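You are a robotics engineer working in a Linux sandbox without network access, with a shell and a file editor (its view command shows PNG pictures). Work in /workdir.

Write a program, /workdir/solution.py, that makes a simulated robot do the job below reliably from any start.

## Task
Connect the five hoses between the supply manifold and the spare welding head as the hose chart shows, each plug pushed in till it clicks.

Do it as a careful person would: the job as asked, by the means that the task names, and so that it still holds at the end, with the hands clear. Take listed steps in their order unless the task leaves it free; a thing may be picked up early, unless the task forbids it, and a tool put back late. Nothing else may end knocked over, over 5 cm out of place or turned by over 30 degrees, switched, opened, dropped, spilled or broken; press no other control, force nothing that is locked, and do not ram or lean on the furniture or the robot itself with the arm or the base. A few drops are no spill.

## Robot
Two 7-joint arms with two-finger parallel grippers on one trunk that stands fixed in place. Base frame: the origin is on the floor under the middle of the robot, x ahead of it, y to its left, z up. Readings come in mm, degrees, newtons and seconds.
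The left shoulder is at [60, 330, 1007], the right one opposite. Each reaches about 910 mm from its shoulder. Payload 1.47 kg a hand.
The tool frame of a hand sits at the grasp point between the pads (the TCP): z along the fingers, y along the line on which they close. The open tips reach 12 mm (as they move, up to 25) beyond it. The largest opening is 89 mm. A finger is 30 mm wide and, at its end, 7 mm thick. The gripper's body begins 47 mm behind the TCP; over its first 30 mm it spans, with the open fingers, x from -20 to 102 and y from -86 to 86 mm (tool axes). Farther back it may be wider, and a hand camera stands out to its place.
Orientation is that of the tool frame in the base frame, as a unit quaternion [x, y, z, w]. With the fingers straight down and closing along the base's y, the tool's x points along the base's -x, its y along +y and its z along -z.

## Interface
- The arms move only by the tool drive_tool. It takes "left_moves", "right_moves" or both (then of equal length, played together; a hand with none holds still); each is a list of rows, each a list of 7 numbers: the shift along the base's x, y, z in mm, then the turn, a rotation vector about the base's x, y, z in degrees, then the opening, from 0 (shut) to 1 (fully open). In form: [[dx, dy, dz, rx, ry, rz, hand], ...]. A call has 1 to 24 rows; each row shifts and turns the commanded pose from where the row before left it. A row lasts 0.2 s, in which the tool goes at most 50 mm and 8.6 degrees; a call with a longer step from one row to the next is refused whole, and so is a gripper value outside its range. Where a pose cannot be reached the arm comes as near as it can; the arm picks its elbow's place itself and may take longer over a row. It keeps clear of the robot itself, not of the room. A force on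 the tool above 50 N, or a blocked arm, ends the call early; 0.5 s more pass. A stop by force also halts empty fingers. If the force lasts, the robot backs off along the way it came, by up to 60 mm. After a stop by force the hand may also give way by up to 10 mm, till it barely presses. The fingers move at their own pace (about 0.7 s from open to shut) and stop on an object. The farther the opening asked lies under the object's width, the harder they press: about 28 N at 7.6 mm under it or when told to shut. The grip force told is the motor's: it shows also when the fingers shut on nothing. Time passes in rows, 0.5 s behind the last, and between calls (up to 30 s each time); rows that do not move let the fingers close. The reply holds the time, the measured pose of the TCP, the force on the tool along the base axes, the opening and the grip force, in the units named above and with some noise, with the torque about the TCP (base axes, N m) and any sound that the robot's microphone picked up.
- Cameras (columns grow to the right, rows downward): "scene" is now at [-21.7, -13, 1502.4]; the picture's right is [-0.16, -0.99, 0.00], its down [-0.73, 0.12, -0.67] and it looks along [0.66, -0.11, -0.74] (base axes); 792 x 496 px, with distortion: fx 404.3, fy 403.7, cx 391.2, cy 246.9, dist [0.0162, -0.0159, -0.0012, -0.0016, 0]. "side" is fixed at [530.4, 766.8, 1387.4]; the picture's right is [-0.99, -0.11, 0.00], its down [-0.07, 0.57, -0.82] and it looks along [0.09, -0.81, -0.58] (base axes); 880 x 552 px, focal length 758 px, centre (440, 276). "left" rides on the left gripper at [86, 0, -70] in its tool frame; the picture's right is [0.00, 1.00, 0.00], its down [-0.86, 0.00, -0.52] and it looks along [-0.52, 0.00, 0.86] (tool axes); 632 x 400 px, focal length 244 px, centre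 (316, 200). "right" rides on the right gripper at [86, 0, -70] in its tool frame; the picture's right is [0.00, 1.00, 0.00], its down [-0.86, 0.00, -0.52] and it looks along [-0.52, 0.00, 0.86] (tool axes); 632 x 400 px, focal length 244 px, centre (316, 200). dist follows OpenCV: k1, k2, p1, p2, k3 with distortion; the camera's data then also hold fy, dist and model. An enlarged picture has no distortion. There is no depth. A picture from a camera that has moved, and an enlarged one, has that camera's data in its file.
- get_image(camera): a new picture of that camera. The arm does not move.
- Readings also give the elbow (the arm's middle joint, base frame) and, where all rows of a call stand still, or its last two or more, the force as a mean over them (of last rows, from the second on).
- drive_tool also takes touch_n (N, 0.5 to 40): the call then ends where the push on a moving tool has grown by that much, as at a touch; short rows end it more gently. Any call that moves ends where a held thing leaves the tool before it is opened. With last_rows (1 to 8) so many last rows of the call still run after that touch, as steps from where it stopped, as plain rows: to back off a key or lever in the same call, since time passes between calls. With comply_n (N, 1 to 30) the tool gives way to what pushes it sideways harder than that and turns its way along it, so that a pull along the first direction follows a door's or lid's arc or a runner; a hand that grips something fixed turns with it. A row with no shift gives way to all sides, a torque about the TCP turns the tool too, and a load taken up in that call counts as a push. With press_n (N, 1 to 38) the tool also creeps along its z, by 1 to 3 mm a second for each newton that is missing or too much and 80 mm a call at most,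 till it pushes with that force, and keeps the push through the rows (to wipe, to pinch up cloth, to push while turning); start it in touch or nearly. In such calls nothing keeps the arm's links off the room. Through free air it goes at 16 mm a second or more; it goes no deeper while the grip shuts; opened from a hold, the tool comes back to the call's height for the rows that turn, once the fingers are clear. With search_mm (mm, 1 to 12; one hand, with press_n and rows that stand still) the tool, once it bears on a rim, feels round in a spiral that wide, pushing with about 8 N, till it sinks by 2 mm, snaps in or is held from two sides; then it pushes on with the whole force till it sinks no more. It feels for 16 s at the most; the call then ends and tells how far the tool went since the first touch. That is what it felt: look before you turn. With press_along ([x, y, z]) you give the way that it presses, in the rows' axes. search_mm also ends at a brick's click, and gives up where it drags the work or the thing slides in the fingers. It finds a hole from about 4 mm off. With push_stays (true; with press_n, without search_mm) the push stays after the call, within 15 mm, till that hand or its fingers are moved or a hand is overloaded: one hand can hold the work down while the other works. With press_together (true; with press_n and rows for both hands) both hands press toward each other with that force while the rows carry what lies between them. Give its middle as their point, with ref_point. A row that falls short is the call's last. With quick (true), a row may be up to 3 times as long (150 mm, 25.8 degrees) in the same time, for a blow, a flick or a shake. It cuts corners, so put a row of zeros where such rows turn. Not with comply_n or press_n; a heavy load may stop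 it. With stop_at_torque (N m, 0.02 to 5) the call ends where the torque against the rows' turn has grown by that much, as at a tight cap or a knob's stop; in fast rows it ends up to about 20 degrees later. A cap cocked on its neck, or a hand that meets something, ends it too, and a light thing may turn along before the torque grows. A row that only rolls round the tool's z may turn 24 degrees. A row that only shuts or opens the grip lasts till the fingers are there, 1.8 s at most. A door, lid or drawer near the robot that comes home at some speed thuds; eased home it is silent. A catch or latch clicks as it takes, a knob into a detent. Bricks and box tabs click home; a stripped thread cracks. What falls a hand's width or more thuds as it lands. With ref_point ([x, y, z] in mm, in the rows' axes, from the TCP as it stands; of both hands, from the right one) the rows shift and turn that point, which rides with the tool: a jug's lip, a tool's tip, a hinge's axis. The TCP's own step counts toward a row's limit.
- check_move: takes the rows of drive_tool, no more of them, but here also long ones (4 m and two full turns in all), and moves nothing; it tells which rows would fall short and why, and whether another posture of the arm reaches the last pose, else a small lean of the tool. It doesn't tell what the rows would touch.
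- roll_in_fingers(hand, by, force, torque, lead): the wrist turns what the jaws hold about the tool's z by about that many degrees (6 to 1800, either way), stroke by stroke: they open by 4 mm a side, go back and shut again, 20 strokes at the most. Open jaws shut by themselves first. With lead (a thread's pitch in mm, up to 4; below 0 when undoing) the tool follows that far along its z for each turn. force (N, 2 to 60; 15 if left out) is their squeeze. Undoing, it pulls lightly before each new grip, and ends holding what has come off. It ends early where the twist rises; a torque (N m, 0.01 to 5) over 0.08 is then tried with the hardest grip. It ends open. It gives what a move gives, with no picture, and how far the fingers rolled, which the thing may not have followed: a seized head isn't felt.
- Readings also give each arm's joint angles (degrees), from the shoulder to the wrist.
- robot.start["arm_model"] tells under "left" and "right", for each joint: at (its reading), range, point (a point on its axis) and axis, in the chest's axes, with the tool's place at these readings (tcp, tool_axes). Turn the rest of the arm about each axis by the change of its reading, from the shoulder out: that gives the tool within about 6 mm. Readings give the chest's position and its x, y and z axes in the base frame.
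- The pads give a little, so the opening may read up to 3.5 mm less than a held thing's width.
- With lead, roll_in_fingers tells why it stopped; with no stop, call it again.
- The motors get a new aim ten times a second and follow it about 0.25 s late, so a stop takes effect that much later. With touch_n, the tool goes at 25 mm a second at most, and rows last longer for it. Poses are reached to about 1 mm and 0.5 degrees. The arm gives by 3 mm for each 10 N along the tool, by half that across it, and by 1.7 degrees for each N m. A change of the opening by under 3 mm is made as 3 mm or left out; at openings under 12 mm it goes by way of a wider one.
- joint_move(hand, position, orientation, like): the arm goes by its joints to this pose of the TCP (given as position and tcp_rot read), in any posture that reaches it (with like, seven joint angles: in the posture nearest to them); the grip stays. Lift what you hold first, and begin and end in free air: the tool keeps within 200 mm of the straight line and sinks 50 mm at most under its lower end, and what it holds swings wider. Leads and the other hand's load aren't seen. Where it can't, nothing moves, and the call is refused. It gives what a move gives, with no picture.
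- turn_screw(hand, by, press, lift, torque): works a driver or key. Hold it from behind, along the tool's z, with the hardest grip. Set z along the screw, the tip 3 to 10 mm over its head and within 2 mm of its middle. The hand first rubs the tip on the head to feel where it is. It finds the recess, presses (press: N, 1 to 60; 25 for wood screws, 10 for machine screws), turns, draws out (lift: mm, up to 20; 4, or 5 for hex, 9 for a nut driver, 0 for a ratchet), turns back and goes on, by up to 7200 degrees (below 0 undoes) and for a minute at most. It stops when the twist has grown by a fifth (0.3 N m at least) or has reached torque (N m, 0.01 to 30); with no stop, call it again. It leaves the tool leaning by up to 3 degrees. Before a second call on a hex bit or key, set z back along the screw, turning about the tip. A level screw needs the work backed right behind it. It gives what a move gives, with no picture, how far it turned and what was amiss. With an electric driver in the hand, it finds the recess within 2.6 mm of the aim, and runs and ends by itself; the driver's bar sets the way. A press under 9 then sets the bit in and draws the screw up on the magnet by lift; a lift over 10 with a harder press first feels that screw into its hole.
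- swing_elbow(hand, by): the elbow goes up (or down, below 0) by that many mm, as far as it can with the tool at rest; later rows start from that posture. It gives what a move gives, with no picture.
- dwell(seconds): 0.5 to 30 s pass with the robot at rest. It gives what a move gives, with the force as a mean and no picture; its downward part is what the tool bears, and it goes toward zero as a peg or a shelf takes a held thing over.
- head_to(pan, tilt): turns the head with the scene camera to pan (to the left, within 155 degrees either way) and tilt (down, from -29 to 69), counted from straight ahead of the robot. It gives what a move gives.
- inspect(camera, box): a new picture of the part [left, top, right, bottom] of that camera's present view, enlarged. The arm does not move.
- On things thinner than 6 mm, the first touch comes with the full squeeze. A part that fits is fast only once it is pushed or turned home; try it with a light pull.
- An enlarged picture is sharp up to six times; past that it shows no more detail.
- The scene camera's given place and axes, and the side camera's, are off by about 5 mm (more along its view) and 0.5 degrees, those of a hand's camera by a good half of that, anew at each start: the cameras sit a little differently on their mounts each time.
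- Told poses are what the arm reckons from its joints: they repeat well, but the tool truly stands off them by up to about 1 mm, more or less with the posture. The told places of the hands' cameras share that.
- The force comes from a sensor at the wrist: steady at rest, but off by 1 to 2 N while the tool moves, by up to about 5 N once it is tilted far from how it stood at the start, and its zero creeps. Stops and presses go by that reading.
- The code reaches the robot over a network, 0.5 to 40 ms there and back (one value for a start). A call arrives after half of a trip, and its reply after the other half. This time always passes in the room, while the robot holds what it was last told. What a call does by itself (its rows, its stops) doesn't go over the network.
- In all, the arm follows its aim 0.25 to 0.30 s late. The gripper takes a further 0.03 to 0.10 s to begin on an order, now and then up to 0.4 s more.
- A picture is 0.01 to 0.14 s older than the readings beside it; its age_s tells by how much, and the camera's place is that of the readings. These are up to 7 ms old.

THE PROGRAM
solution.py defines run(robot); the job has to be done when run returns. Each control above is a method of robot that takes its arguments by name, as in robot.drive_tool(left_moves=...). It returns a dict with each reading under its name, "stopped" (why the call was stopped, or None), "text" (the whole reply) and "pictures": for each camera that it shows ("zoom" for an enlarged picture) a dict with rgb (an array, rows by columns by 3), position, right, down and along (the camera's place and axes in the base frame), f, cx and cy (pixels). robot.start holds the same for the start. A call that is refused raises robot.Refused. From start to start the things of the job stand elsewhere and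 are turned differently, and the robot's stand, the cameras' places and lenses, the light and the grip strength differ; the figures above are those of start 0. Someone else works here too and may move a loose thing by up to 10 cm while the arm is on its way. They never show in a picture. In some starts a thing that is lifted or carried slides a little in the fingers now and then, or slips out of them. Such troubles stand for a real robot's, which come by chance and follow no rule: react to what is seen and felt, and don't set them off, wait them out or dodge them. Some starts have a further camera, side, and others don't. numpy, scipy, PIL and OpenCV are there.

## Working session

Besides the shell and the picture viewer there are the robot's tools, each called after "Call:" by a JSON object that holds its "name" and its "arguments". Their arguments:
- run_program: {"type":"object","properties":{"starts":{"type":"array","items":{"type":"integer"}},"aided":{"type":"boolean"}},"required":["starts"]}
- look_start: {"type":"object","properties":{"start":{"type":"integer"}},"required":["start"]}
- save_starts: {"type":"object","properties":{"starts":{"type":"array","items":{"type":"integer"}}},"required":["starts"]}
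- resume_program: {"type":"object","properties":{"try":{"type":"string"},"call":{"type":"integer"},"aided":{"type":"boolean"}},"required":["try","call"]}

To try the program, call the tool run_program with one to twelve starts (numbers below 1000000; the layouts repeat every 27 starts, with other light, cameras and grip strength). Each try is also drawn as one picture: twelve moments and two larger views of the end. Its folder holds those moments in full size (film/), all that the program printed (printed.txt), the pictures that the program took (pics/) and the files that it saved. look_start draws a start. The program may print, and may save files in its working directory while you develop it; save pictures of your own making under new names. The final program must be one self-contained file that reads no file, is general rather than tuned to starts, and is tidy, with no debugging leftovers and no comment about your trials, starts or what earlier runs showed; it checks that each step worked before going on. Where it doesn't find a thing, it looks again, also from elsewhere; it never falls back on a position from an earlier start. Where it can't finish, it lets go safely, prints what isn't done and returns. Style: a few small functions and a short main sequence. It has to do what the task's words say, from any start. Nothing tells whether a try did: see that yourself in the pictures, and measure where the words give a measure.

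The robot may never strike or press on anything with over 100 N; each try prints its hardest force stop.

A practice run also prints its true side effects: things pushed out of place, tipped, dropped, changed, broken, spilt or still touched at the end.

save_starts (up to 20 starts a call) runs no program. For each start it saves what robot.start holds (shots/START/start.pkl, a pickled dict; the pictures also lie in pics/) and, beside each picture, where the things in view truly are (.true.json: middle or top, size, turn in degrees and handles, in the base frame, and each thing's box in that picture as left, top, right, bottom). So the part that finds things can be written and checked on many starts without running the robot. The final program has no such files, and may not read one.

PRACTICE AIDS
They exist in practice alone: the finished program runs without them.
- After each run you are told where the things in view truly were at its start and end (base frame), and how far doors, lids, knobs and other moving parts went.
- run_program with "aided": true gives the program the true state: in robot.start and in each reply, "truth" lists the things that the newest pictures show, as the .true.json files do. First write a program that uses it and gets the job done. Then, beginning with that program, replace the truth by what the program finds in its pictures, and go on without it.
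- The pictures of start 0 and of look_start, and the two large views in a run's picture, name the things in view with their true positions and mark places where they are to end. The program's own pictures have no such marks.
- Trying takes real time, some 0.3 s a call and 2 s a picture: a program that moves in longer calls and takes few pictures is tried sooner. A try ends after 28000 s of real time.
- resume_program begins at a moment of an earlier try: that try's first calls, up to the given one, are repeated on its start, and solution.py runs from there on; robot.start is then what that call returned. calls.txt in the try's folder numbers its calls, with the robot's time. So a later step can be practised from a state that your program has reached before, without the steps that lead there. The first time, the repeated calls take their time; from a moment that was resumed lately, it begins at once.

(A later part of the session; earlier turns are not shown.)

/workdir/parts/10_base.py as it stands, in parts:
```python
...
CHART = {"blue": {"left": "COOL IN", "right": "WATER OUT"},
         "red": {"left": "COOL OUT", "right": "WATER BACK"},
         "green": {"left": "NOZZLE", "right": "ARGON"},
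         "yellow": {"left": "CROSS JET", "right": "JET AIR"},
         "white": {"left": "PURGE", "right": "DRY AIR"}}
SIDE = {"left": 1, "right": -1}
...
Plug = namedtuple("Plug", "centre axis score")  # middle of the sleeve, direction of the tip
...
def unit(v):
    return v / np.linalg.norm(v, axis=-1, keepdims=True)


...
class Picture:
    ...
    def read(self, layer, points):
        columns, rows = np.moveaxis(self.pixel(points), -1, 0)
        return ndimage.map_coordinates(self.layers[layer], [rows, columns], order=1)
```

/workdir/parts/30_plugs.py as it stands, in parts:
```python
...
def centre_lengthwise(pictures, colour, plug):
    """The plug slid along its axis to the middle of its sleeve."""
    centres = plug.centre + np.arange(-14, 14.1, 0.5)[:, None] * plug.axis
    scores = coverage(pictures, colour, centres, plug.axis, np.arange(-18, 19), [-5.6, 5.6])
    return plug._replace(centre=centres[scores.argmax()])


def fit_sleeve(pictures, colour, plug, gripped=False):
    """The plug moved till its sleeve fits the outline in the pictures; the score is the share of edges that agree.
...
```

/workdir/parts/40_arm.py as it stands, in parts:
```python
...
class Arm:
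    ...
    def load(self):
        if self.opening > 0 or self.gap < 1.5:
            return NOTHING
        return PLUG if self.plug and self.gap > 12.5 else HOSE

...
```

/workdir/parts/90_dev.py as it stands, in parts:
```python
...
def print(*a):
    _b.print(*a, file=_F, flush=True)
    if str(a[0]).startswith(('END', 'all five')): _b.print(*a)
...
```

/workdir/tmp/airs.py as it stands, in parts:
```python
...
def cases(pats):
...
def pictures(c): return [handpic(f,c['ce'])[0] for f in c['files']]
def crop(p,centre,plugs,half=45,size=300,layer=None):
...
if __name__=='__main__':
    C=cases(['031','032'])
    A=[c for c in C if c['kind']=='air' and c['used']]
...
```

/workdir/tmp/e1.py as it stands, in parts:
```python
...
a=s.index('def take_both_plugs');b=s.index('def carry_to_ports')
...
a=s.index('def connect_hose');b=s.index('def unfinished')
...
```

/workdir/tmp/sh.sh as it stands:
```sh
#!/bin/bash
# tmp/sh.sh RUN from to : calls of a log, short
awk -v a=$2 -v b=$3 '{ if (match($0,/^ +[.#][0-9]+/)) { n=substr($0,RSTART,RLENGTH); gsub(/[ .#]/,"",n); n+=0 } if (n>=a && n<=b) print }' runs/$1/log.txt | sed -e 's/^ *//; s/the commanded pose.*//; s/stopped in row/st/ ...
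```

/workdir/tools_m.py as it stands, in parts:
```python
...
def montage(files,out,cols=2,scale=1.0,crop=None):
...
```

View /workdir/tmp/b.png

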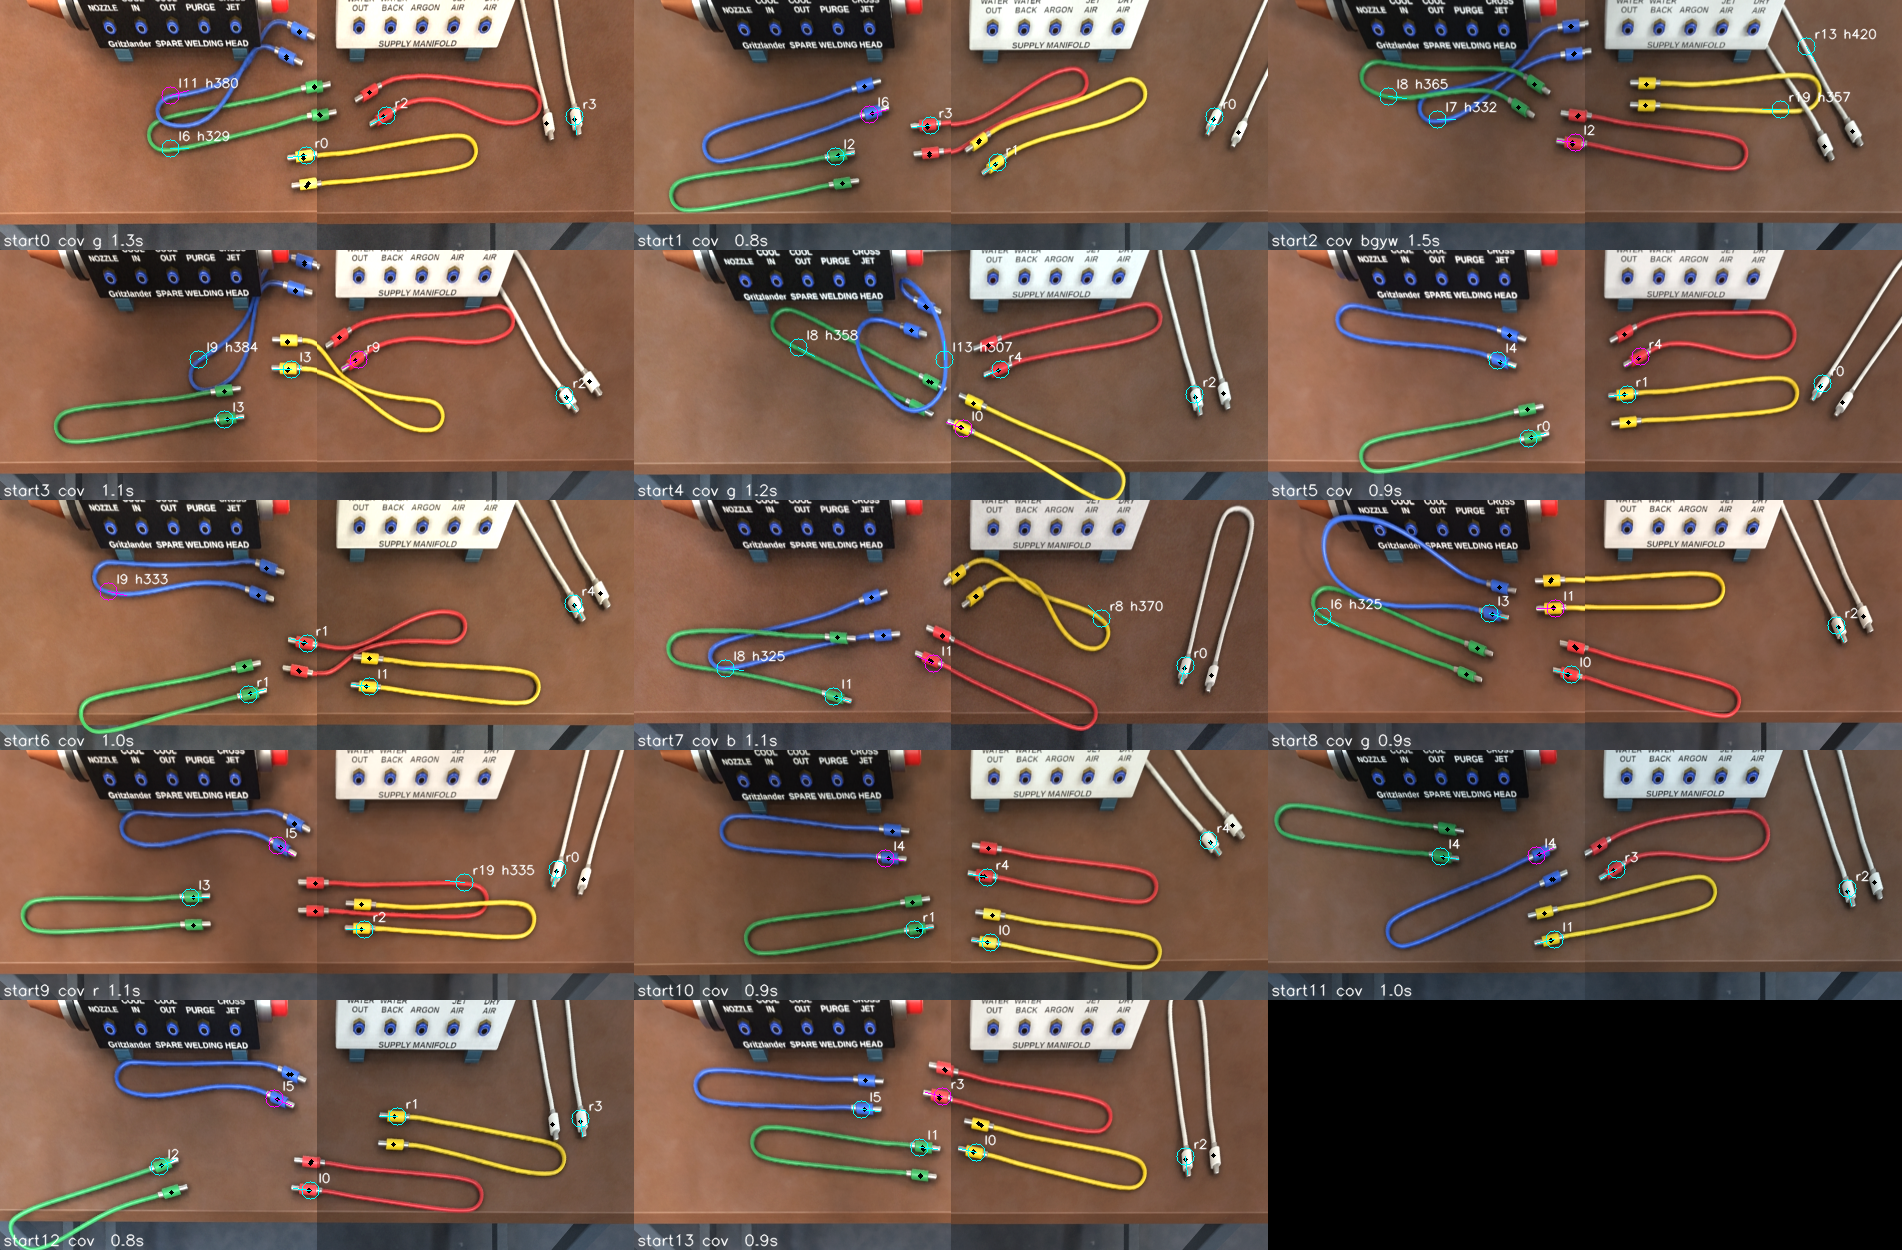

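View /workdir/tmp/a.png

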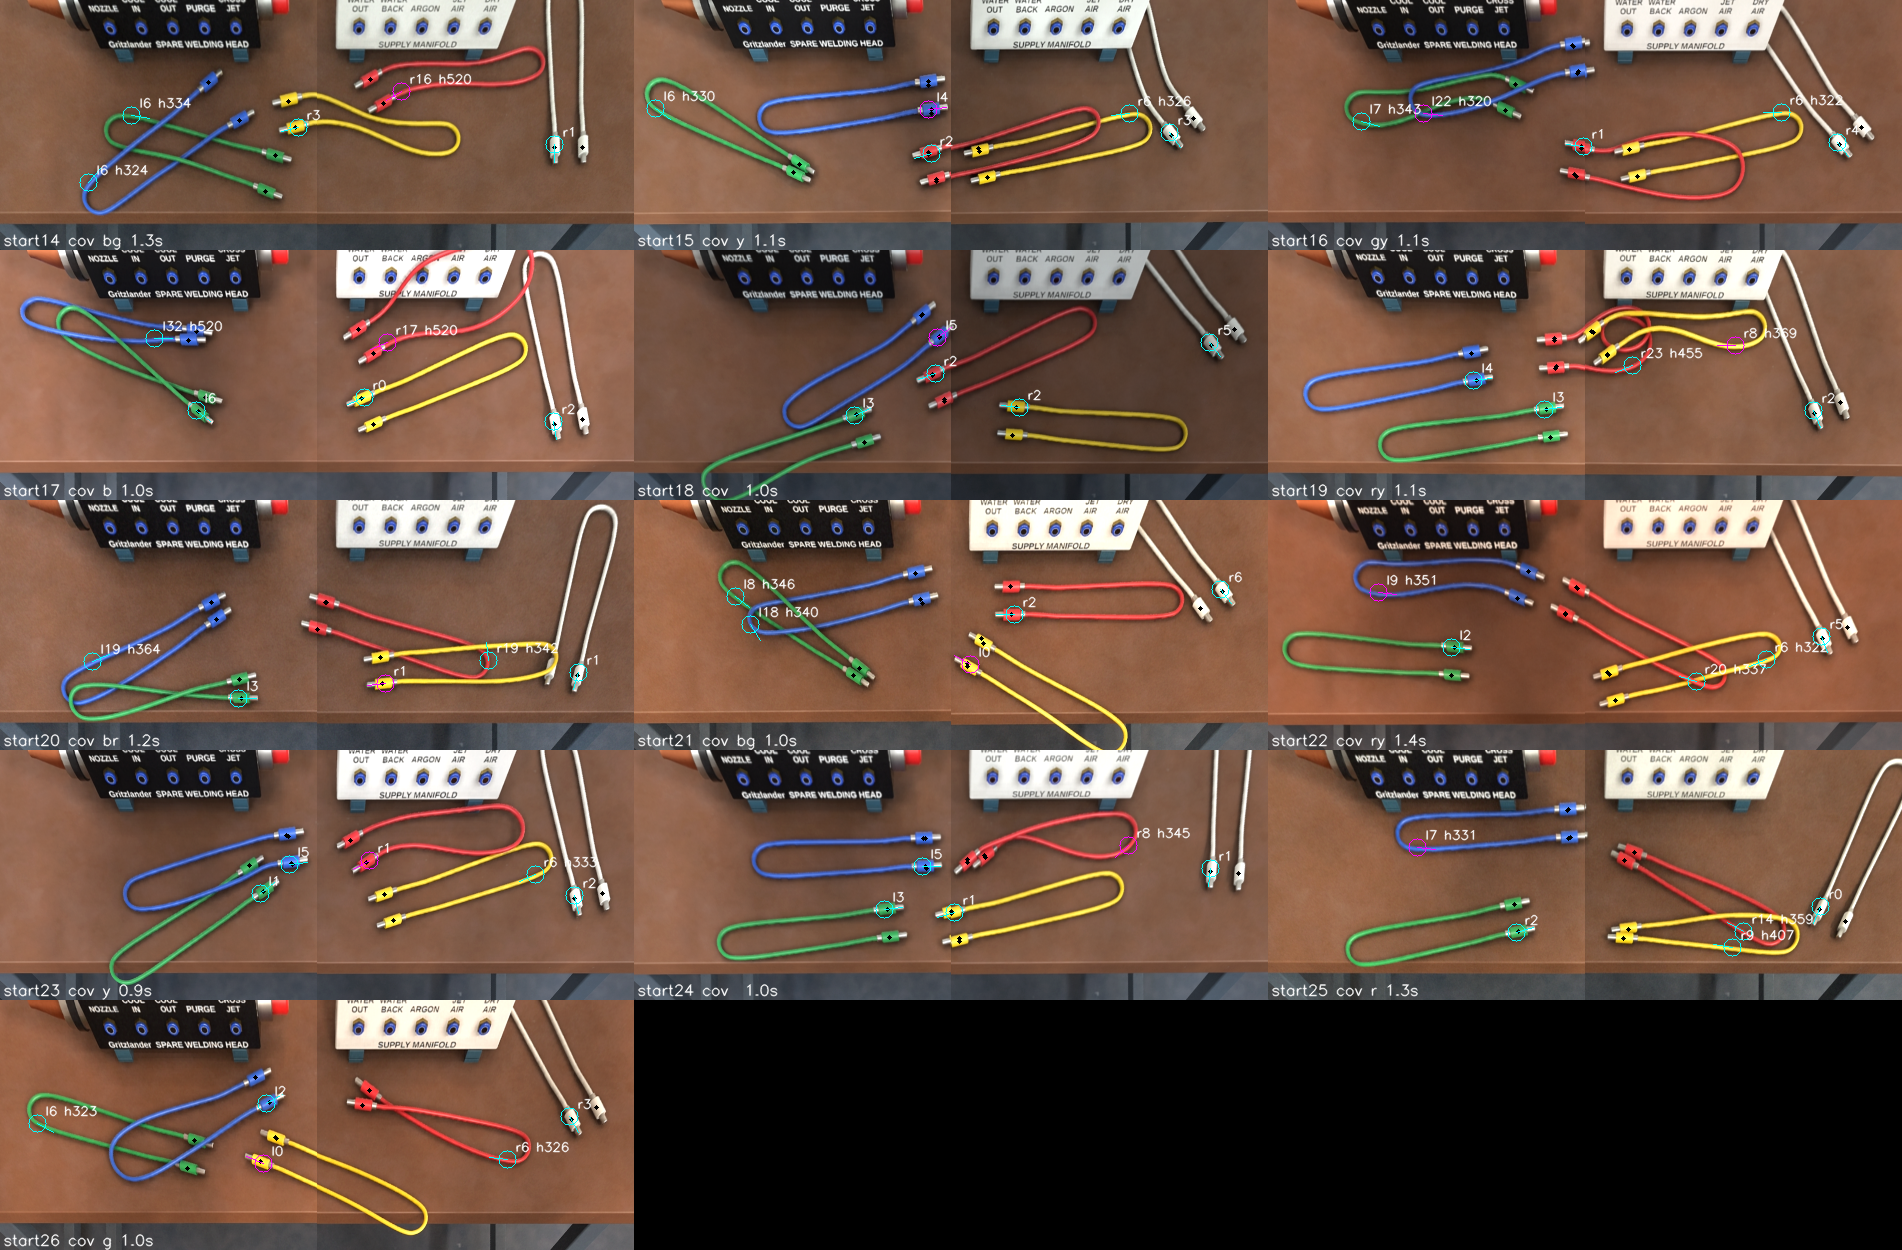

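```bash
cd /workdir && python3 tmp/push2.py 033; tmp/sh.sh 033_start52 308 345 | grep -v "^\.[0-9]* t[0-9]* . n[0-9]* d\[[^]]*\] -> " | cut -c1-175; echo; tmp/sh.sh 033_start77 60 90 | cut -c1-175
```

```text
51 #332  p64 gr NO  E 7.5,1.7,-10.7 t 87 H 11.1,-1.3,24.8 p 11.9 0.71 T9(9,1,-0) P2(10,1,0) P2(11,1,2) P2(10,1,-3) P2(13,1,4) P2(11,1,-7) P2(12,2,-2)
52 #331  p69 gl NO  E 6.6,-0.4,-11.8 t 89 H 10.2,0.5,27. p 12.1 0.83 T9(6,-0,-1) P2(7,-1,0) P2(8,-1,3) P2(6,-1,-3) P2(10,-1,4) P2(7,-1,-7) P2(9,-0,-2)
52 #345  p70 gr NO  E 6.2,-0.4,-11.3 t 86 H 10.9,0.8,25.5 p 12.2 0.75 T9(7,1,-0) P2(8,1,1) P2(9,1,3) P2(7,1,-3) P2(11,2,5) P2(8,2,-7) P2(10,2,-2)
58 #421  p85 br NO  E 36.2,8.4,-17.6 t 121 H 10.1,-0.7,22.4 p 39.4 0.75 T9(17,3,2) P2(28,3,6) P2(29,3,8) P2(27,4,4) P2(30,4,9) P2(27,4,2) P2(28,4,6)
.308 inspect left p66 [('g',[560,-49,916],7),('g',[623,-27,1478],149)]
#308 t820 fit_sleeve -> Plug([558.3 -52.1 922.6] yaw144.9 pitch-80.9 0.79) ERR [-2.4 -2.6 0.7] tilt 7
.310 inspect left p67 [('g',[560,-49,916],7),('g',[623,-27,1478],149)]
.312 inspect left p68 [('g',[560,-49,916],7),('g',[623,-27,1478],149)]
#312 t825 fit_sleeve -> Plug([560.3 -54. 919.6] yaw138.9 pitch-83 0.90) ERR [-0.3 -4.5 -2.4] tilt 7
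.314 t830 l n8 d[ 12. -74.5 -24.2] T7 -> [558.7,-36,932.1] F[-0.1,-0.3,0.5] gap44.9 
.316 t842 l n24 d[ 13.7 169.4 26. ] T7 -> [573,134.9,959.2] F[0.3,-0.9,-0.1] gap14 
.316 t842 r n24 d[ -11.9 -57.6 -232.2] T7 -> [598.5,-97.2,1236.2] F[-0.3,2.3,0.1] gap13.7 
.317 t852 l n24 d[ 13.7 169.4 26. ] T7 -> [587.1,305.6,985.6] F[0.2,-0.9,0.1] gap14 
.317 t852 r n24 d[ -11.9 -57.6 -232.2] T7 -> [586.7,-155.4,1003.5] F[0,1.6,0.2] gap13.7 
.318 t853 l n2 d[ 1.1 14.1 2.2] T7 -> [589.3,320,987.6] F[-0.1,-0.9,-0.1] gap14 
.318 t853 r n2 d[ -1. -4.8 -19.4] T7 -> [585.6,-159.1,984.7] F[-0.3,1.3,0.3] gap13.7 
.319 t860 l n16 d[ 73.2 -4.1 -131.2] T7 -> [662.9,314.7,856.2] F[0.4,-0.9,-0.5] gap14 
.319 t860 r n16 d[ 74.6 -1.1 -129.1] T7 -> [660.9,-161.1,854.4] F[-0.2,1.4,0] gap13.7 
.320 t862 l n5 d[ 4.6 1.2 -39.8] T7 -> [667,315.4,816.4] F[0.3,-0.9,0.5] gap14 
.320 t862 r n5 d[ 4.3 0.8 -38.8] T7 -> [664.7,-159.8,815.2] F[-0.5,1.2,0.2] gap13.7 
.321 inspect left p69 [('g',[681,315,802],89),('g',[680,-160,802],86)]
#321 t862 fit_sleeve -> Plug([681.6 314.7 790.2] yaw-0.9 pitch-0.1 0.83) ERR [ 6.6 -0.4 -11.8] tilt 89
#321 t862 recheck_plug -> Plug([10.2 0.5 27. ] yaw-0 pitch12.1 0.83) 
.324 t868 l n14 d[14. -0.2 0. ] T9 -> [689.9,316,820.4] F[0,-0.7,0.6] gap14 ['st 14 (left hand): TOUCH; 
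.325 t870 l n8 d[0. 0. 0.] P29 -> [690.5,315.6,821.7] F[-32.5,-0.2,7] gap14 
.326 t872 l n8 d[0. 0. 0.] P29 -> [691.4,315.8,823.8] F[-31.9,0,6.9] gap14 
.327 t874 l n8 d[0. 0. 0.] P29 -> [689.6,315.7,818.4] F[-33.2,0,6.7] gap14 
.328 t876 l n8 d[0. 0. 0.] P29 -> [693.2,315.8,825.4] F[-34.3,-0.5,7.2] gap14 
.329 t879 l n8 d[0. 0. 0.] P29 -> [690.7,315.8,813.8] F[-32.1,-0.1,5.4] gap13.7 
.330 t881 l n8 d[0. 0. 0.] P29 -> [692.8,316,818.9] F[-32,0.1,4.3] gap14 
.331 t883 l n8 d[0. 0. 0.] P1 -> [692.1,316.4,820.8] F[-2,-0.7,-0.4] gap14 
#331 t883 push_home -> False 
.333 t888 l n10 d[-19. 0.3 88. ] T7 -> [674.3,316.3,909.3] F[0.1,-0.8,-0.2] gap26.1 
#334 t891 SOUND ['heard: thud']
.335 inspect right p70 [('g',[680,-160,803],86)]
#335 t891 fit_sleeve -> Plug([ 680.2 -160.4 791.7] yaw-0.1 pitch-0.3 0.75) ERR [ 6.2 -0.4 -11.3] tilt 86
#335 t891 recheck_plug -> Plug([10.9 0.8 25.5] yaw0 pitch12.2 0.75) 
.338 t896 r n14 d[14. -0. 0.] T9 -> [688.1,-158.9,819.8] F[-1.1,1.1,0.3] gap13.7 ['st 14 (right hand): TOUCH; 
.339 t899 r n8 d[0. 0. 0.] P29 -> [688.6,-158.6,821] F[-33.7,-4.7,8.5] gap13.7 
.340 t901 r n8 d[0. 0. 0.] P29 -> [690.1,-158.7,823.4] F[-29.8,-4.1,5.6] gap13.7 
.341 t903 r n8 d[0. 0. 0.] P29 -> [688.1,-158.4,817.1] F[-32.4,-3.5,6.8] gap13.7 
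.342 t905 r n8 d[0. 0. 0.] P29 -> [691.8,-158,825] F[-34.3,-5.3,6.5] gap13.7 
.343 t907 r n8 d[0. 0. 0.] P29 -> [689,-157.9,813.5] F[-30.6,-2.2,5] gap13.7 
.344 t910 r n8 d[0. 0. 0.] P29 -> [691.1,-158,818.3] F[-32.1,-3.2,4.4] gap13.7 
.345 t912 r n8 d[0. 0. 0.] P1 -> [690.4,-159.5,819.8] F[-0.5,1.1,0.3] gap13.7 
#345 t912 push_home -> False 

.60 t144 l n4 d[ 5.4 1.3 -39.5] T7 -> [662.6,219.1,813.6] F[-0.6,0,0.1] gap13.9 
.60 t144 r n4 d[ 4.5 -0.8 -39.4] T7 -> [667.4,-111.5,819.2] F[-0.3,0.2,-0.5] gap13.7 
.61 inspect left p18 [('r',[685,-111,799],96),('r',[682,219,797],90)]
#61 t144 fit_sleeve -> Plug([675.6 219.1 795.1] yaw-0.2 pitch-0 1.00) ERR [-0.4 0.1 -1.9] tilt 90
#61 t144 recheck_plug -> Plug([ 5.6 0.1 22. ] yaw0 pitch20.7 1.00) 
.62 t145 l n4 d[16.2 0.8 1.9] -> [679.6,220.3,816.2] F[-0.6,0.3,-0.2] gap13.9 
.63 t146 l n2 d[ 3.2 -0.4 -0.7] -> [682.3,220.1,814.9] F[-0.7,-0.1,-0.3] gap13.9 
.64 t150 l n14 d[14. -0. 0.] T9 -> [692.6,220.3,814.7] F[-0.6,0.3,-0.9] gap13.9 ['st 14 (left hand): TOUCH; 
.65 t152 l n8 d[0. 0. 0.] P29 -> [699.4,220,815.2] F[-30.9,3.5,4.3] gap13.7 ['heard: snap']
.66 t154 l n8 d[0. 0. 0.] P25 -> [699.4,220,815.1] F[-28,3,3.2] gap13.7 
.67 t156 l n8 d[0. 0. 0.] P1 -> [698.9,220.2,814.5] F[-2,0,-6.5] gap13.7 
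#67 t156 push_home -> True 
.68 t158 l n1 d[0. 0. 0.] -> [699.4,220.2,815.2] F[0.2,0,-0.2] gap24.8 
.69 t162 l n9 d[-30.5 0. 84.7] T7 -> [669.1,219.6,901.5] F[-0.1,0.7,-0.2] gap24.8 
.70 t166 l n11 d[-329.1 260.4 98.5] -> [341.1,480.3,999.9] F[-0.3,0.4,0] gap88.3 
.71 inspect right p19 [('r',[685,-112,800],96)]
#71 t166 fit_sleeve -> Plug([ 677.3 -112. 794.6] yaw-0.2 pitch0 0.92) ERR [-1.7 -0. -5.4] tilt 96
#71 t166 recheck_plug -> Plug([ 4.9 0.5 25.9] yaw0 pitch11.7 0.92) 
.72 t167 r n3 d[13.9 0.1 3.1] -> [680.7,-112,822.2] F[-0.4,0,-0.5] gap13.7 
.73 t168 r n3 d[4.6 0.6 0.1] -> [685.6,-110.9,822.2] F[-0.4,0,-1.2] gap13.7 
.74 t170 r n14 d[14. 0. 0.] T9 -> [686.4,-110.7,822.3] F[-0.3,-0.1,-0.9] gap13.7 ['st 5 (right hand): TOUCH; 
.75 t178 r n2 d[0. 0. 0.] P12 -> [695,-112.5,829.2] F[-0.9,0.1,-0.8] gap13.7 ['the right tool went since the first touch: [8.3,-1.7,6.8]','st 2 (right hand): it sank and bears
.76 t179 r n5 d[-20. -0. 0.] -> [675.4,-112.4,829.6] F[0,0.1,-0.9] gap13.7 
.77 inspect right p20 [('r',[692,-112,809],95)]
#77 t179 fit_sleeve -> Plug([ 684.7 -112.7 804.7] yaw-0.2 pitch-1.2 0.83) ERR [-1.3 -0.7 -4.5] tilt 95
#77 t179 recheck_plug -> Plug([ 4.6 0. 26.2] yaw-0 pitch11.7 0.83) 
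.78 t180 r n2 d[ 6.1 0.6 -7. ] -> [680.7,-111.6,821.9] F[-0.4,0,-0.9] gap13.7 
.79 t182 r n3 d[ 4.8 -0.2 0.7] -> [686.1,-112.6,823] F[-0.4,0.5,-1.1] gap13.7 
.80 t183 r n14 d[14. 0. 0.] T9 -> [686.6,-112.2,822.6] F[-0.2,0.2,-0.9] gap13.7 ['st 6 (right hand): TOUCH; 
.81 t192 r n2 d[0. 0. 0.] P12 -> [695.1,-108.4,832] F[-0.7,0,-0.7] gap13.7 ['the right tool went since the first touch: [8.2,3.5,9.7]','st 2 (right hand): it sank and bears ag
.82 t193 r n5 d[-20. -0. 0.] -> [675.1,-108.7,832] F[0.1,-0.3,-0.7] gap13.7 
.83 inspect right p21 [('r',[692,-109,812],95)]
#83 t193 fit_sleeve -> Plug([ 684.3 -108.6 807.1] yaw-0.2 pitch-1.5 0.92) ERR [-1.7 0.4 -5.1] tilt 95
#83 t193 recheck_plug -> Plug([ 4.6 -0.3 26.2] yaw-0 pitch11.7 0.92) 
.84 t194 r n3 d[ 6.4 -3.5 -9.4] -> [681.4,-111.4,822.6] F[-0.2,0.3,-0.6] gap13.7 
.85 t196 r n3 d[ 4.1 -0.8 -0. ] -> [685.9,-113,822.3] F[0,0.3,-0.6] gap13.7 
.86 t197 r n14 d[14. 0. 0.] T9 -> [686.7,-112.7,822.3] F[-0.5,0.2,-0.4] gap13.7 ['st 5 (right hand): TOUCH; 
.87 t205 r n2 d[0. 0. 0.] P12 -> [695.1,-108.6,830.5] F[-1.4,-0.4,-0.2] gap13.7 ['the right tool went since the first touch: [8.2,3.9,8.6]','st 2 (right hand): it sank and bea
.88 t207 r n5 d[-20. -0. 0.] -> [674.8,-108.9,830.4] F[-0.1,-0.5,-0.7] gap13.7 
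#88 t207 RAISE the red plug does not find its port
setback: the red plug does not find its port
.89 t208 l n1 d[-1.1 -0.3 0.1] -> [338.8,480.5,1000.2] F[-0.2,-0.1,0.2] gap88.3 
.90 t210 r n4 d[-34.8 0. 0. ] T7 -> [640,-108.6,829.7] F[-0.5,0,-1] gap13.7 
```

```bash
cd /workdir && cat > tmp/held.py <<'E'
from airs import *
C=[c for c in cases(sys.argv[1].split(',')) if c['kind']=='held']
for col in CHART:
    e=np.array([np.linalg.norm(c['err']) for c in C if c['col']==col]);print(col,len(e),np.sort(e)[::-1][:12].round(1),np.median(e).round(1))
bad=sorted(C,key=lambda c:-np.linalg.norm(c['err']))[:18]
ims=[]
for c in bad:
    print(c['run'],c['call'],c['col'],c['err'],c['plug'].score,c['tilt'])
    p=pictures(c)[0];t=np.radians(c['tilt']);ax=np.array([np.sin(t),0,-np.cos(t)])
    ims.append(crop(p,c['true'],[(c['plug'],(255,0,255)),(Plug(c['true']-6*ax,ax,1),(0,255,255))],half=32))
montage(ims,'tmp/a.png',6)
E
python3 tmp/held.py 031,032,033
```

```text
blue 77 [41.1  4.8  3.3  3.3  3.3  3.   3.   3.   2.8  2.7  2.6  2.6] 1.7
red 76 [6.8 5.7 5.4 4.7 4.6 3.9 3.7 3.5 3.3 3.3 3.3 3. ] 1.9
green 76 [13.5 13.2 12.9 12.9  7.4  4.7  4.2  3.8  3.5  3.4  3.3  3.1] 2.0
yellow 79 [6.4 4.7 4.6 4.5 4.4 4.  3.9 3.8 3.8 3.4 3.4 3.4] 1.9
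white 71 [13.5 10.8  9.7  8.5  6.   5.5  5.2  4.8  4.6  4.4  4.2  4.1] 2.5
033_start58 410 blue [ 36.2   8.4 -17.6] 0.75 121.0
033_start52 321 green [  6.6  -0.4 -11.8] 0.83 89.0
031_start22 385 white [  7.8  -0.2 -11. ] 0.79 88.0
033_start51 322 green [  7.5   1.7 -10.7] 0.71 87.0
032_start50 284 green [  7.8  -0.8 -10.3] 0.67 100.0
033_start52 335 green [  6.2  -0.4 -11.3] 0.75 86.0
032_start36 348 white [ 7.5 -0.2 -7.7] 0.75 91.0
031_start22 375 white [-0.5 -0.2 -9.7] 0.79 89.0
032_start53 340 white [-5.  -0.5 -6.9] 0.38 90.0
031_start5 272 green [-2.4  0.1 -7. ] 0.71 102.0
031_start1 126 red [-2.1 -0.5 -6.4] 0.92 97.0
031_start21 60 yellow [-5.7  1.1 -2.6] 0.92 93.0
031_start5 320 white [-4.7  0.2 -3.7] 0.92 91.0
033_start77 71 red [-1.7 -0.  -5.4] 0.92 96.0
031_start4 356 white [-4.6  0.9 -2.9] 0.79 91.0
033_start77 83 red [-1.7  0.4 -5.1] 0.92 95.0
032_start38 427 white [-5.  -0.2 -1.4] 0.79 89.0
032_start53 229 blue [-0.5 -1.4 -4.6] 0.88 96.0
```

View /workdir/tmp/a.png

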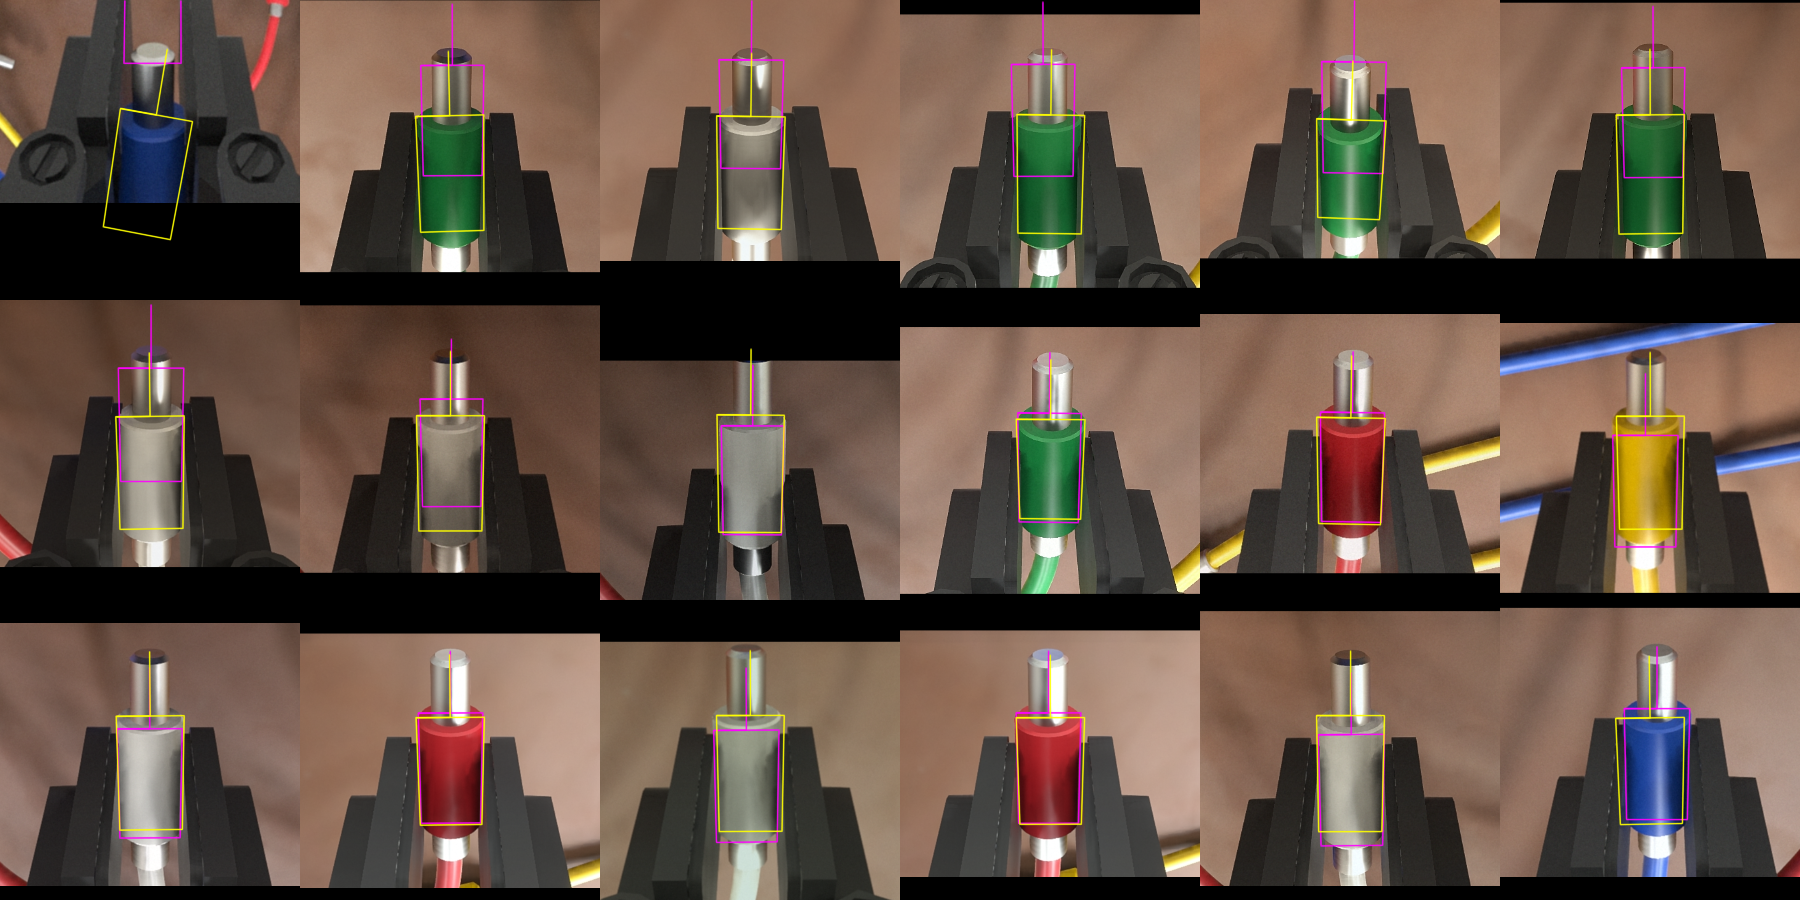

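```bash
cd /workdir && cat > tmp/t11.py <<'E'
from airs import *
import re
C=[c for c in cases(['031','032','033']) if c['kind']=='held']
# prior: nominal grip in the tool's axes, perturbed
loc=np.array([[0,1,0],[-.8557,0,-.5174],[-.5174,0,.8557]])
from multiprocessing import Pool
def one(c):
    p=pictures(c)[0];R=Rotation.from_matrix(p.axes.T@loc);pos=p.origin-R.apply(c['ce'])-R.apply([86,0,-70])
    t=np.radians(c['tilt']);ax=np.array([np.sin(t),0,-np.cos(t)]);true=c['true']-6*ax
    axis=c['plug'].axis; pitch=np.degrees(np.arcsin(R.inv().apply(axis)[2]))
    if abs(pitch-12)>3: return None
    was=Plug(pos+R.apply([6.6,0,21.5]),axis,1);o={}
    for name,start in (('plain',was),('slide',centre_lengthwise([p],c['col'],was))):
        seen=fit_sleeve([p],c['col'],start,gripped=True)
        sight=unit(seen.centre-p.origin);deeper=(seen.centre-was.centre)@sight
        for lim in (0,1.5,2.5,4,9):
            s=seen._replace(centre=seen.centre+(np.clip(deeper,-lim,lim)-deeper)*sight)
            s=s if s.score>=.4 else was
            o[name,lim]=s.centre+28*s.axis-(true+28*ax)
    return o
R=[r for r in Pool(2).map(one,C) if r]
print(len(R))
for k in R[0]:
    e=np.array([r[k] for r in R]);lat=np.hypot(e[:,1],e[:,2])
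    print(k,'mean',e.mean(0).round(1),'lat>3: %d >4: %d'%((lat>3).sum(),(lat>4).sum()),np.sort(lat)[::-1][:10].round(1),np.sort(abs(e[:,0]))[::-1][:5].round(1))
E
python3 tmp/t11.py; sed -i "s/C=cases(\['031','032'\])/C=cases(sys.argv[1].split(','))/" tmp/airs.py; python3 tmp/airs.py 033
```

```text
350
('plain', 0) mean [-0.3 -0.  -0.7] lat>3: 58 >4: 30 [19.1 17.9 13.7 12.5 10.6 10.3  8.9  8.8  7.5  7.2] [30.8 28.2  8.9  8.6  7.4]
('plain', 1.5) mean [-0.5 -0.  -1.2] lat>3: 48 >4: 35 [18.6 16.6 15.  12.3 11.2 10.4 10.2  8.8  8.4  8.1] [31.4 28.5  8.6  7.9  7.8]
('plain', 2.5) mean [-0.7 -0.  -1.4] lat>3: 58 >4: 35 [18.6 16.1 15.8 12.3 11.2 11.1 10.4  9.7  9.   8.9] [31.7 28.5  8.6  7.8  7.7]
('plain', 4) mean [-0.8 -0.  -1.6] lat>3: 70 >4: 40 [18.6 16.1 16.1 12.4 12.3 11.2 11.  10.4 10.3  9.1] [31.7 28.5  8.6  7.8  7.7]
('plain', 9) mean [-0.9 -0.  -1.8] lat>3: 84 >4: 47 [18.6 16.1 16.1 12.6 12.3 12.3 11.9 11.2 10.4  9.4] [31.7 28.5  8.6  7.8  7.7]
('slide', 0) mean [-0.5 -0.  -0.6] lat>3: 54 >4: 31 [19.1 17.9 12.5 10.3  9.   7.6  7.2  7.2  6.8  6.8] [30.8 28.2  6.1  5.   4.7]
('slide', 1.5) mean [-0.8 -0.1 -1.1] lat>3: 46 >4: 31 [18.6 16.6 12.3 10.4 10.3  9.   8.2  7.3  6.8  6.6] [31.4 28.5  6.6  5.3  4.6]
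('slide', 2.5) mean [-0.9 -0.1 -1.3] lat>3: 61 >4: 33 [18.6 16.1 12.3 11.1 10.4  9.8  9.   7.3  7.1  6.8] [31.7 28.5  6.6  5.8  4.6]
('slide', 4) mean [-1.1 -0.1 -1.6] lat>3: 73 >4: 46 [18.6 16.1 12.4 12.3 10.6 10.4 10.3  7.3  7.2  7.2] [31.7 28.5  6.6  6.6  5.4]
('slide', 9) mean [-1.2 -0.1 -1.8] lat>3: 89 >4: 55 [18.6 16.1 12.4 12.3 11.5 10.7 10.6 10.4  8.9  8.5] [31.7 28.5  8.   7.4  7.2]
blue 27 [42.1  4.   3.8  3.7  3.   2.9  2.8  2.7  2.7  2.6]
red 24 [4.9 3.5 3.3 2.9 2.8 2.7 2.5 2.5 2.4 2.4]
green 24 [10.9  5.1  5.   4.7  4.2  3.6  3.1  3.   3.   2.6]
yellow 15 [4.5 3.7 2.4 2.2 2.2 2.1 2.  1.8 1.8 1.7]
white 12 [48.8  4.6  4.1  3.6  2.8  2.2  2.   1.9  1.8  1.8]
033_start29 184 green [ -0.1 -10.4   3.2] 0.71
033_start33 221 yellow [ 0.2 -3.5 -2.9] 0.92
033_start42 144 red [ 0.  -2.3 -4.3] 0.75
033_start51 282 green [ 0.6  4.1 -2.2] 0.83
033_start52 292 green [ 0.8  4.2 -2.5] 0.79
033_start52 312 green [-0.3 -4.5 -2.4] 0.9
033_start52 420 white [ 0.7 -4.4 -1.1] 0.98
033_start58 294 blue [  0.2  37.5 -19.1] 0.85
033_start66 352 white [-0.1 42.2 24.5] 0.73
```

View /workdir/tmp/a.png

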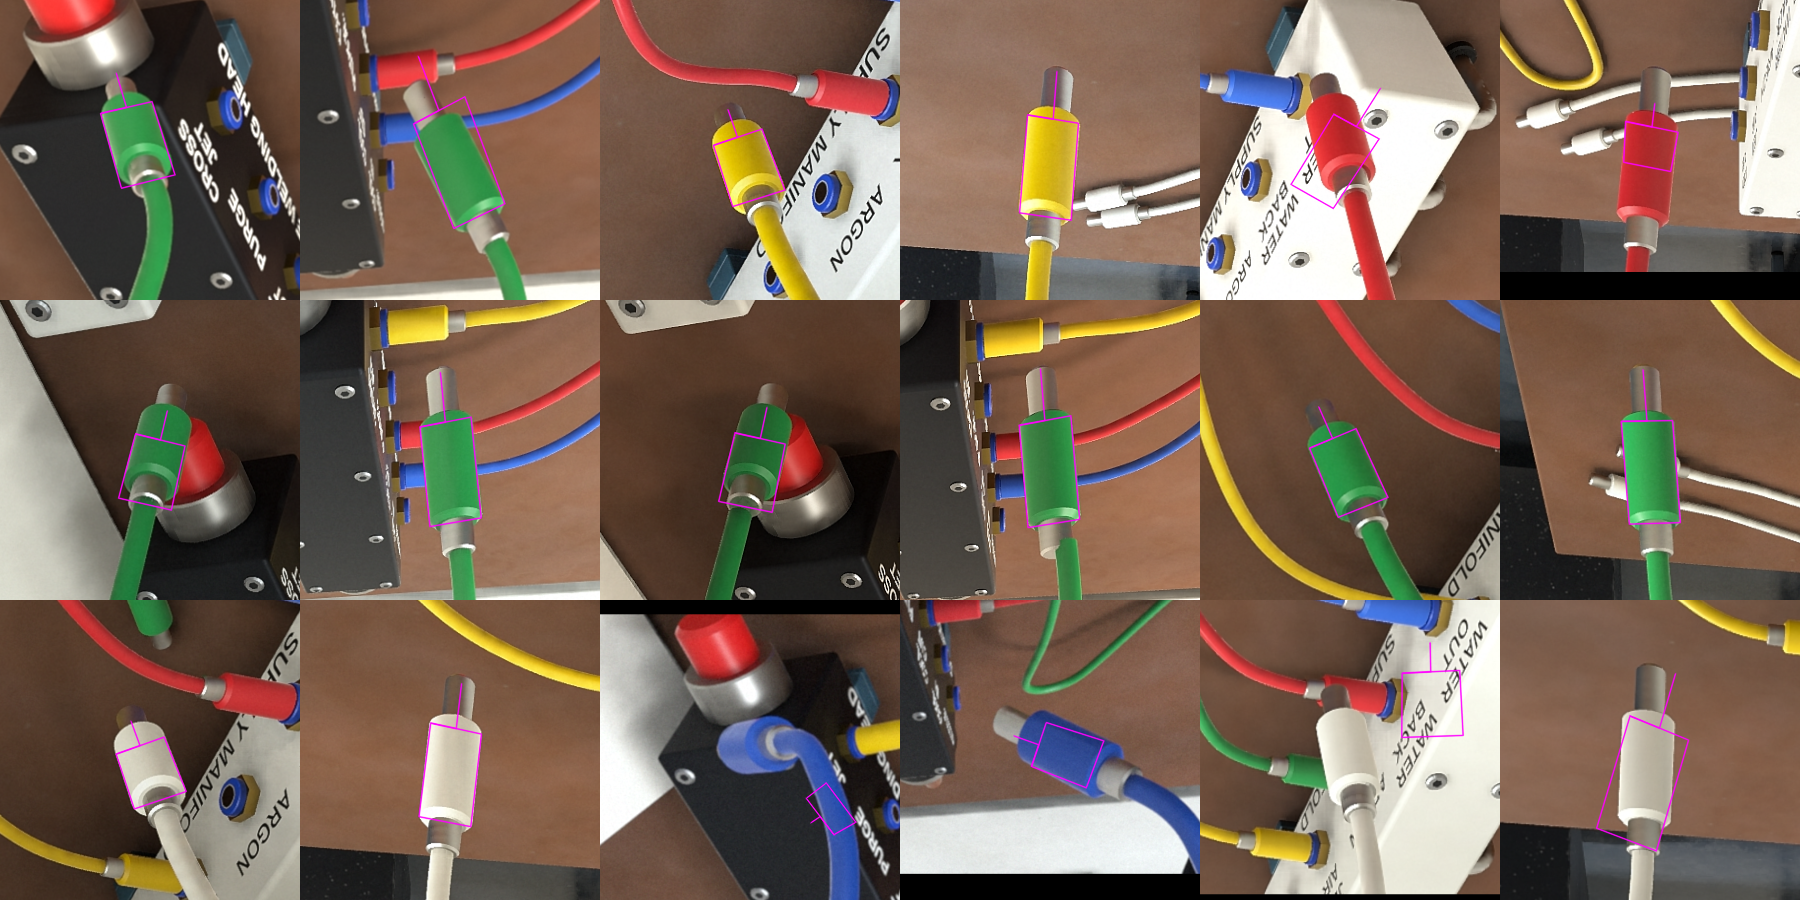

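```bash
cd /workdir && cat > tmp/t12.py <<'E'
from airs import *
C=[c for c in cases(['031','032','033']) if c['kind']=='air' and c['used'] and np.linalg.norm(c['err'])<7]
rows=[]
loc=np.array([[0,1,0],[-.8557,0,-.5174],[-.5174,0,.8557]])
for c in C:
    js=[json.load(open(f+'.json')) for f in c['files']]
    side=SIDE[c['hand']]
    L=open('runs/%s/log.txt'%c['run']).read()
    d=[]
    for k,j in zip((3,1),js):
        m=re.search(r'\.%d t\d+ [lr] .*?-> (\[.*?\])'%(c['call']-k),L)
        R=Rotation.from_matrix(np.array([j['right'],j['down'],j['along']]).T@loc)
        d.append(np.array(j['position'])-R.apply([86,0,-70])-np.array(eval(m[1])))
    rows.append((c['run'],c['hand'],c['col'],c['err'][1]*-side,js[0].get('age_s'),js[1].get('age_s'),d))
print(js[0].keys())
import collections
by=collections.defaultdict(list)
for r in rows: by[r[0],r[1]].append('%s%.1f'%(r[2][0],r[3]))
for k in list(by)[-26:]: print(k,by[k])
a=np.array([(r[3],r[4] or 0,r[5] or 0) for r in rows]);print(np.corrcoef(a.T).round(2), a.mean(0), a.std(0))
print(np.mean([r[6][0] for r in rows],0),np.std([r[6][0] for r in rows],0))
for col in CHART: print(col,np.mean([r[3] for r in rows if r[2]==col]).round(2),np.std([r[3] for r in rows if r[2]==col]).round(2))
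E
python3 tmp/t12.py
```

```text
dict_keys(['position', 'right', 'down', 'along', 'f', 'cx', 'cy', 'age_s'])
('032_start53', 'right') ['y-0.3', 'r0.5', 'b0.6', 'g-0.4', 'w0.5']
('032_start53', 'left') ['r0.9', 'b0.5', 'w1.9']
('033_start29', 'left') ['r-0.1', 'b-0.2', 'g-0.7', 'y-0.9']
('033_start29', 'right') ['b1.5', 'y1.2']
('033_start33', 'right') ['b-1.9', 'r-0.7', 'g2.1']
('033_start33', 'left') ['b1.8', 'r1.9', 'y3.5', 'g2.4', 'w-1.5']
('033_start42', 'right') ['b0.2', 'r0.5', 'g-0.1']
('033_start42', 'left') ['b0.2', 'r2.3', 'r1.5', 'y0.1', 'g0.3', 'w-0.5']
('033_start47', 'left') ['y2.1', 'r0.4', 'g1.3', 'b1.4', 'w1.1']
('033_start47', 'right') ['r-0.9', 'g-2.2', 'b-2.1']
('033_start51', 'left') ['r-0.6', 'b-1.2', 'y0.1', 'g-1.3', 'w0.9']
('033_start51', 'right') ['r0.4', 'b1.5', 'y1.4', 'g4.1']
('033_start52', 'right') ['b2.1', 'y2.6', 'r0.3', 'g4.2', 'g1.5']
('033_start52', 'left') ['b3.1', 'y0.6', 'r2.0', 'g4.5', 'w4.4', 'g2.1']
('033_start53', 'right') ['y-1.1', 'r-0.6', 'b-1.8', 'g-1.0']
('033_start53', 'left') ['r0.7', 'b0.9', 'w0.6']
('033_start58', 'right') ['y-1.4', 'r-0.4', 'b-0.8', 'b-1.7', 'b-1.1', 'g-4.1']
('033_start58', 'left') ['r2.4', 'b-0.1', 'b-0.2', 'b-0.4', 'g0.2']
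('033_start60', 'right') ['b1.5', 'r3.0', 'y1.3', 'g-1.2']
('033_start60', 'left') ['b2.9', 'r1.5', 'g1.5', 'w1.3']
('033_start66', 'right') ['b0.6', 'r-0.4', 'g-0.8', 'w0.2']
('033_start66', 'left') ['y1.4', 'r-1.4', 'w-3.9']
('033_start72', 'right') ['b-1.4', 'r-0.8', 'g-1.4']
('033_start72', 'left') ['r2.8', 'y1.8', 'g1.4', 'w1.7']
('033_start77', 'left') ['r-1.2', 'b-0.9', 'y-1.0', 'g-0.1', 'w-1.1']
('033_start77', 'right') ['r-0.2', 'b-0.9', 'g0.2']
[[1.   0.31 0.33]
 [0.31 1.   0.91]
 [0.33 0.91 1.  ]] [0.27178571 0.04876071 0.05047143] [1.73011881 0.0329075  0.03302898]
[-0.05932184  0.05586873 -0.24882769] [0.58093586 0.59707295 0.50069922]
blue 0.17 1.69
red 0.25 1.7
green 0.15 1.76
yellow 0.42 1.57
white 0.53 2.01
```

```bash
cd /workdir && cat >> tmp/t12.py <<'E'
for h in SIDE:
    for k in (0,1): print(h,k,np.mean([r[6][k] for r in rows if r[1]==h],0).round(2),np.std([r[6][k] for r in rows if r[1]==h],0).round(2))
for lo,hi in ((0,.025),(.025,.04),(.04,.07),(.07,.1),(.1,.2)):
    s=a[(a[:,1]>=lo)&(a[:,1]<hi)];print(lo,hi,len(s),s[:,0].mean().round(2),s[:,0].std().round(2))
E
python3 tmp/t12.py | tail -9
```

```text
left 0 [-0.1   0.23  0.17] [0.4  0.37 0.19]
left 1 [-0.02  0.2  -0.03] [0.41 0.37 0.24]
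right 0 [-0.01 -0.15 -0.75] [0.74 0.73 0.21]
right 1 [ 0.14 -0.16 -0.97] [0.69 0.74 0.27]
0 0.025 60 -0.22 1.35
0.025 0.04 91 0.14 1.58
0.04 0.07 66 -0.1 1.63
0.07 0.1 22 1.01 1.97
0.1 0.2 41 1.49 1.87
```

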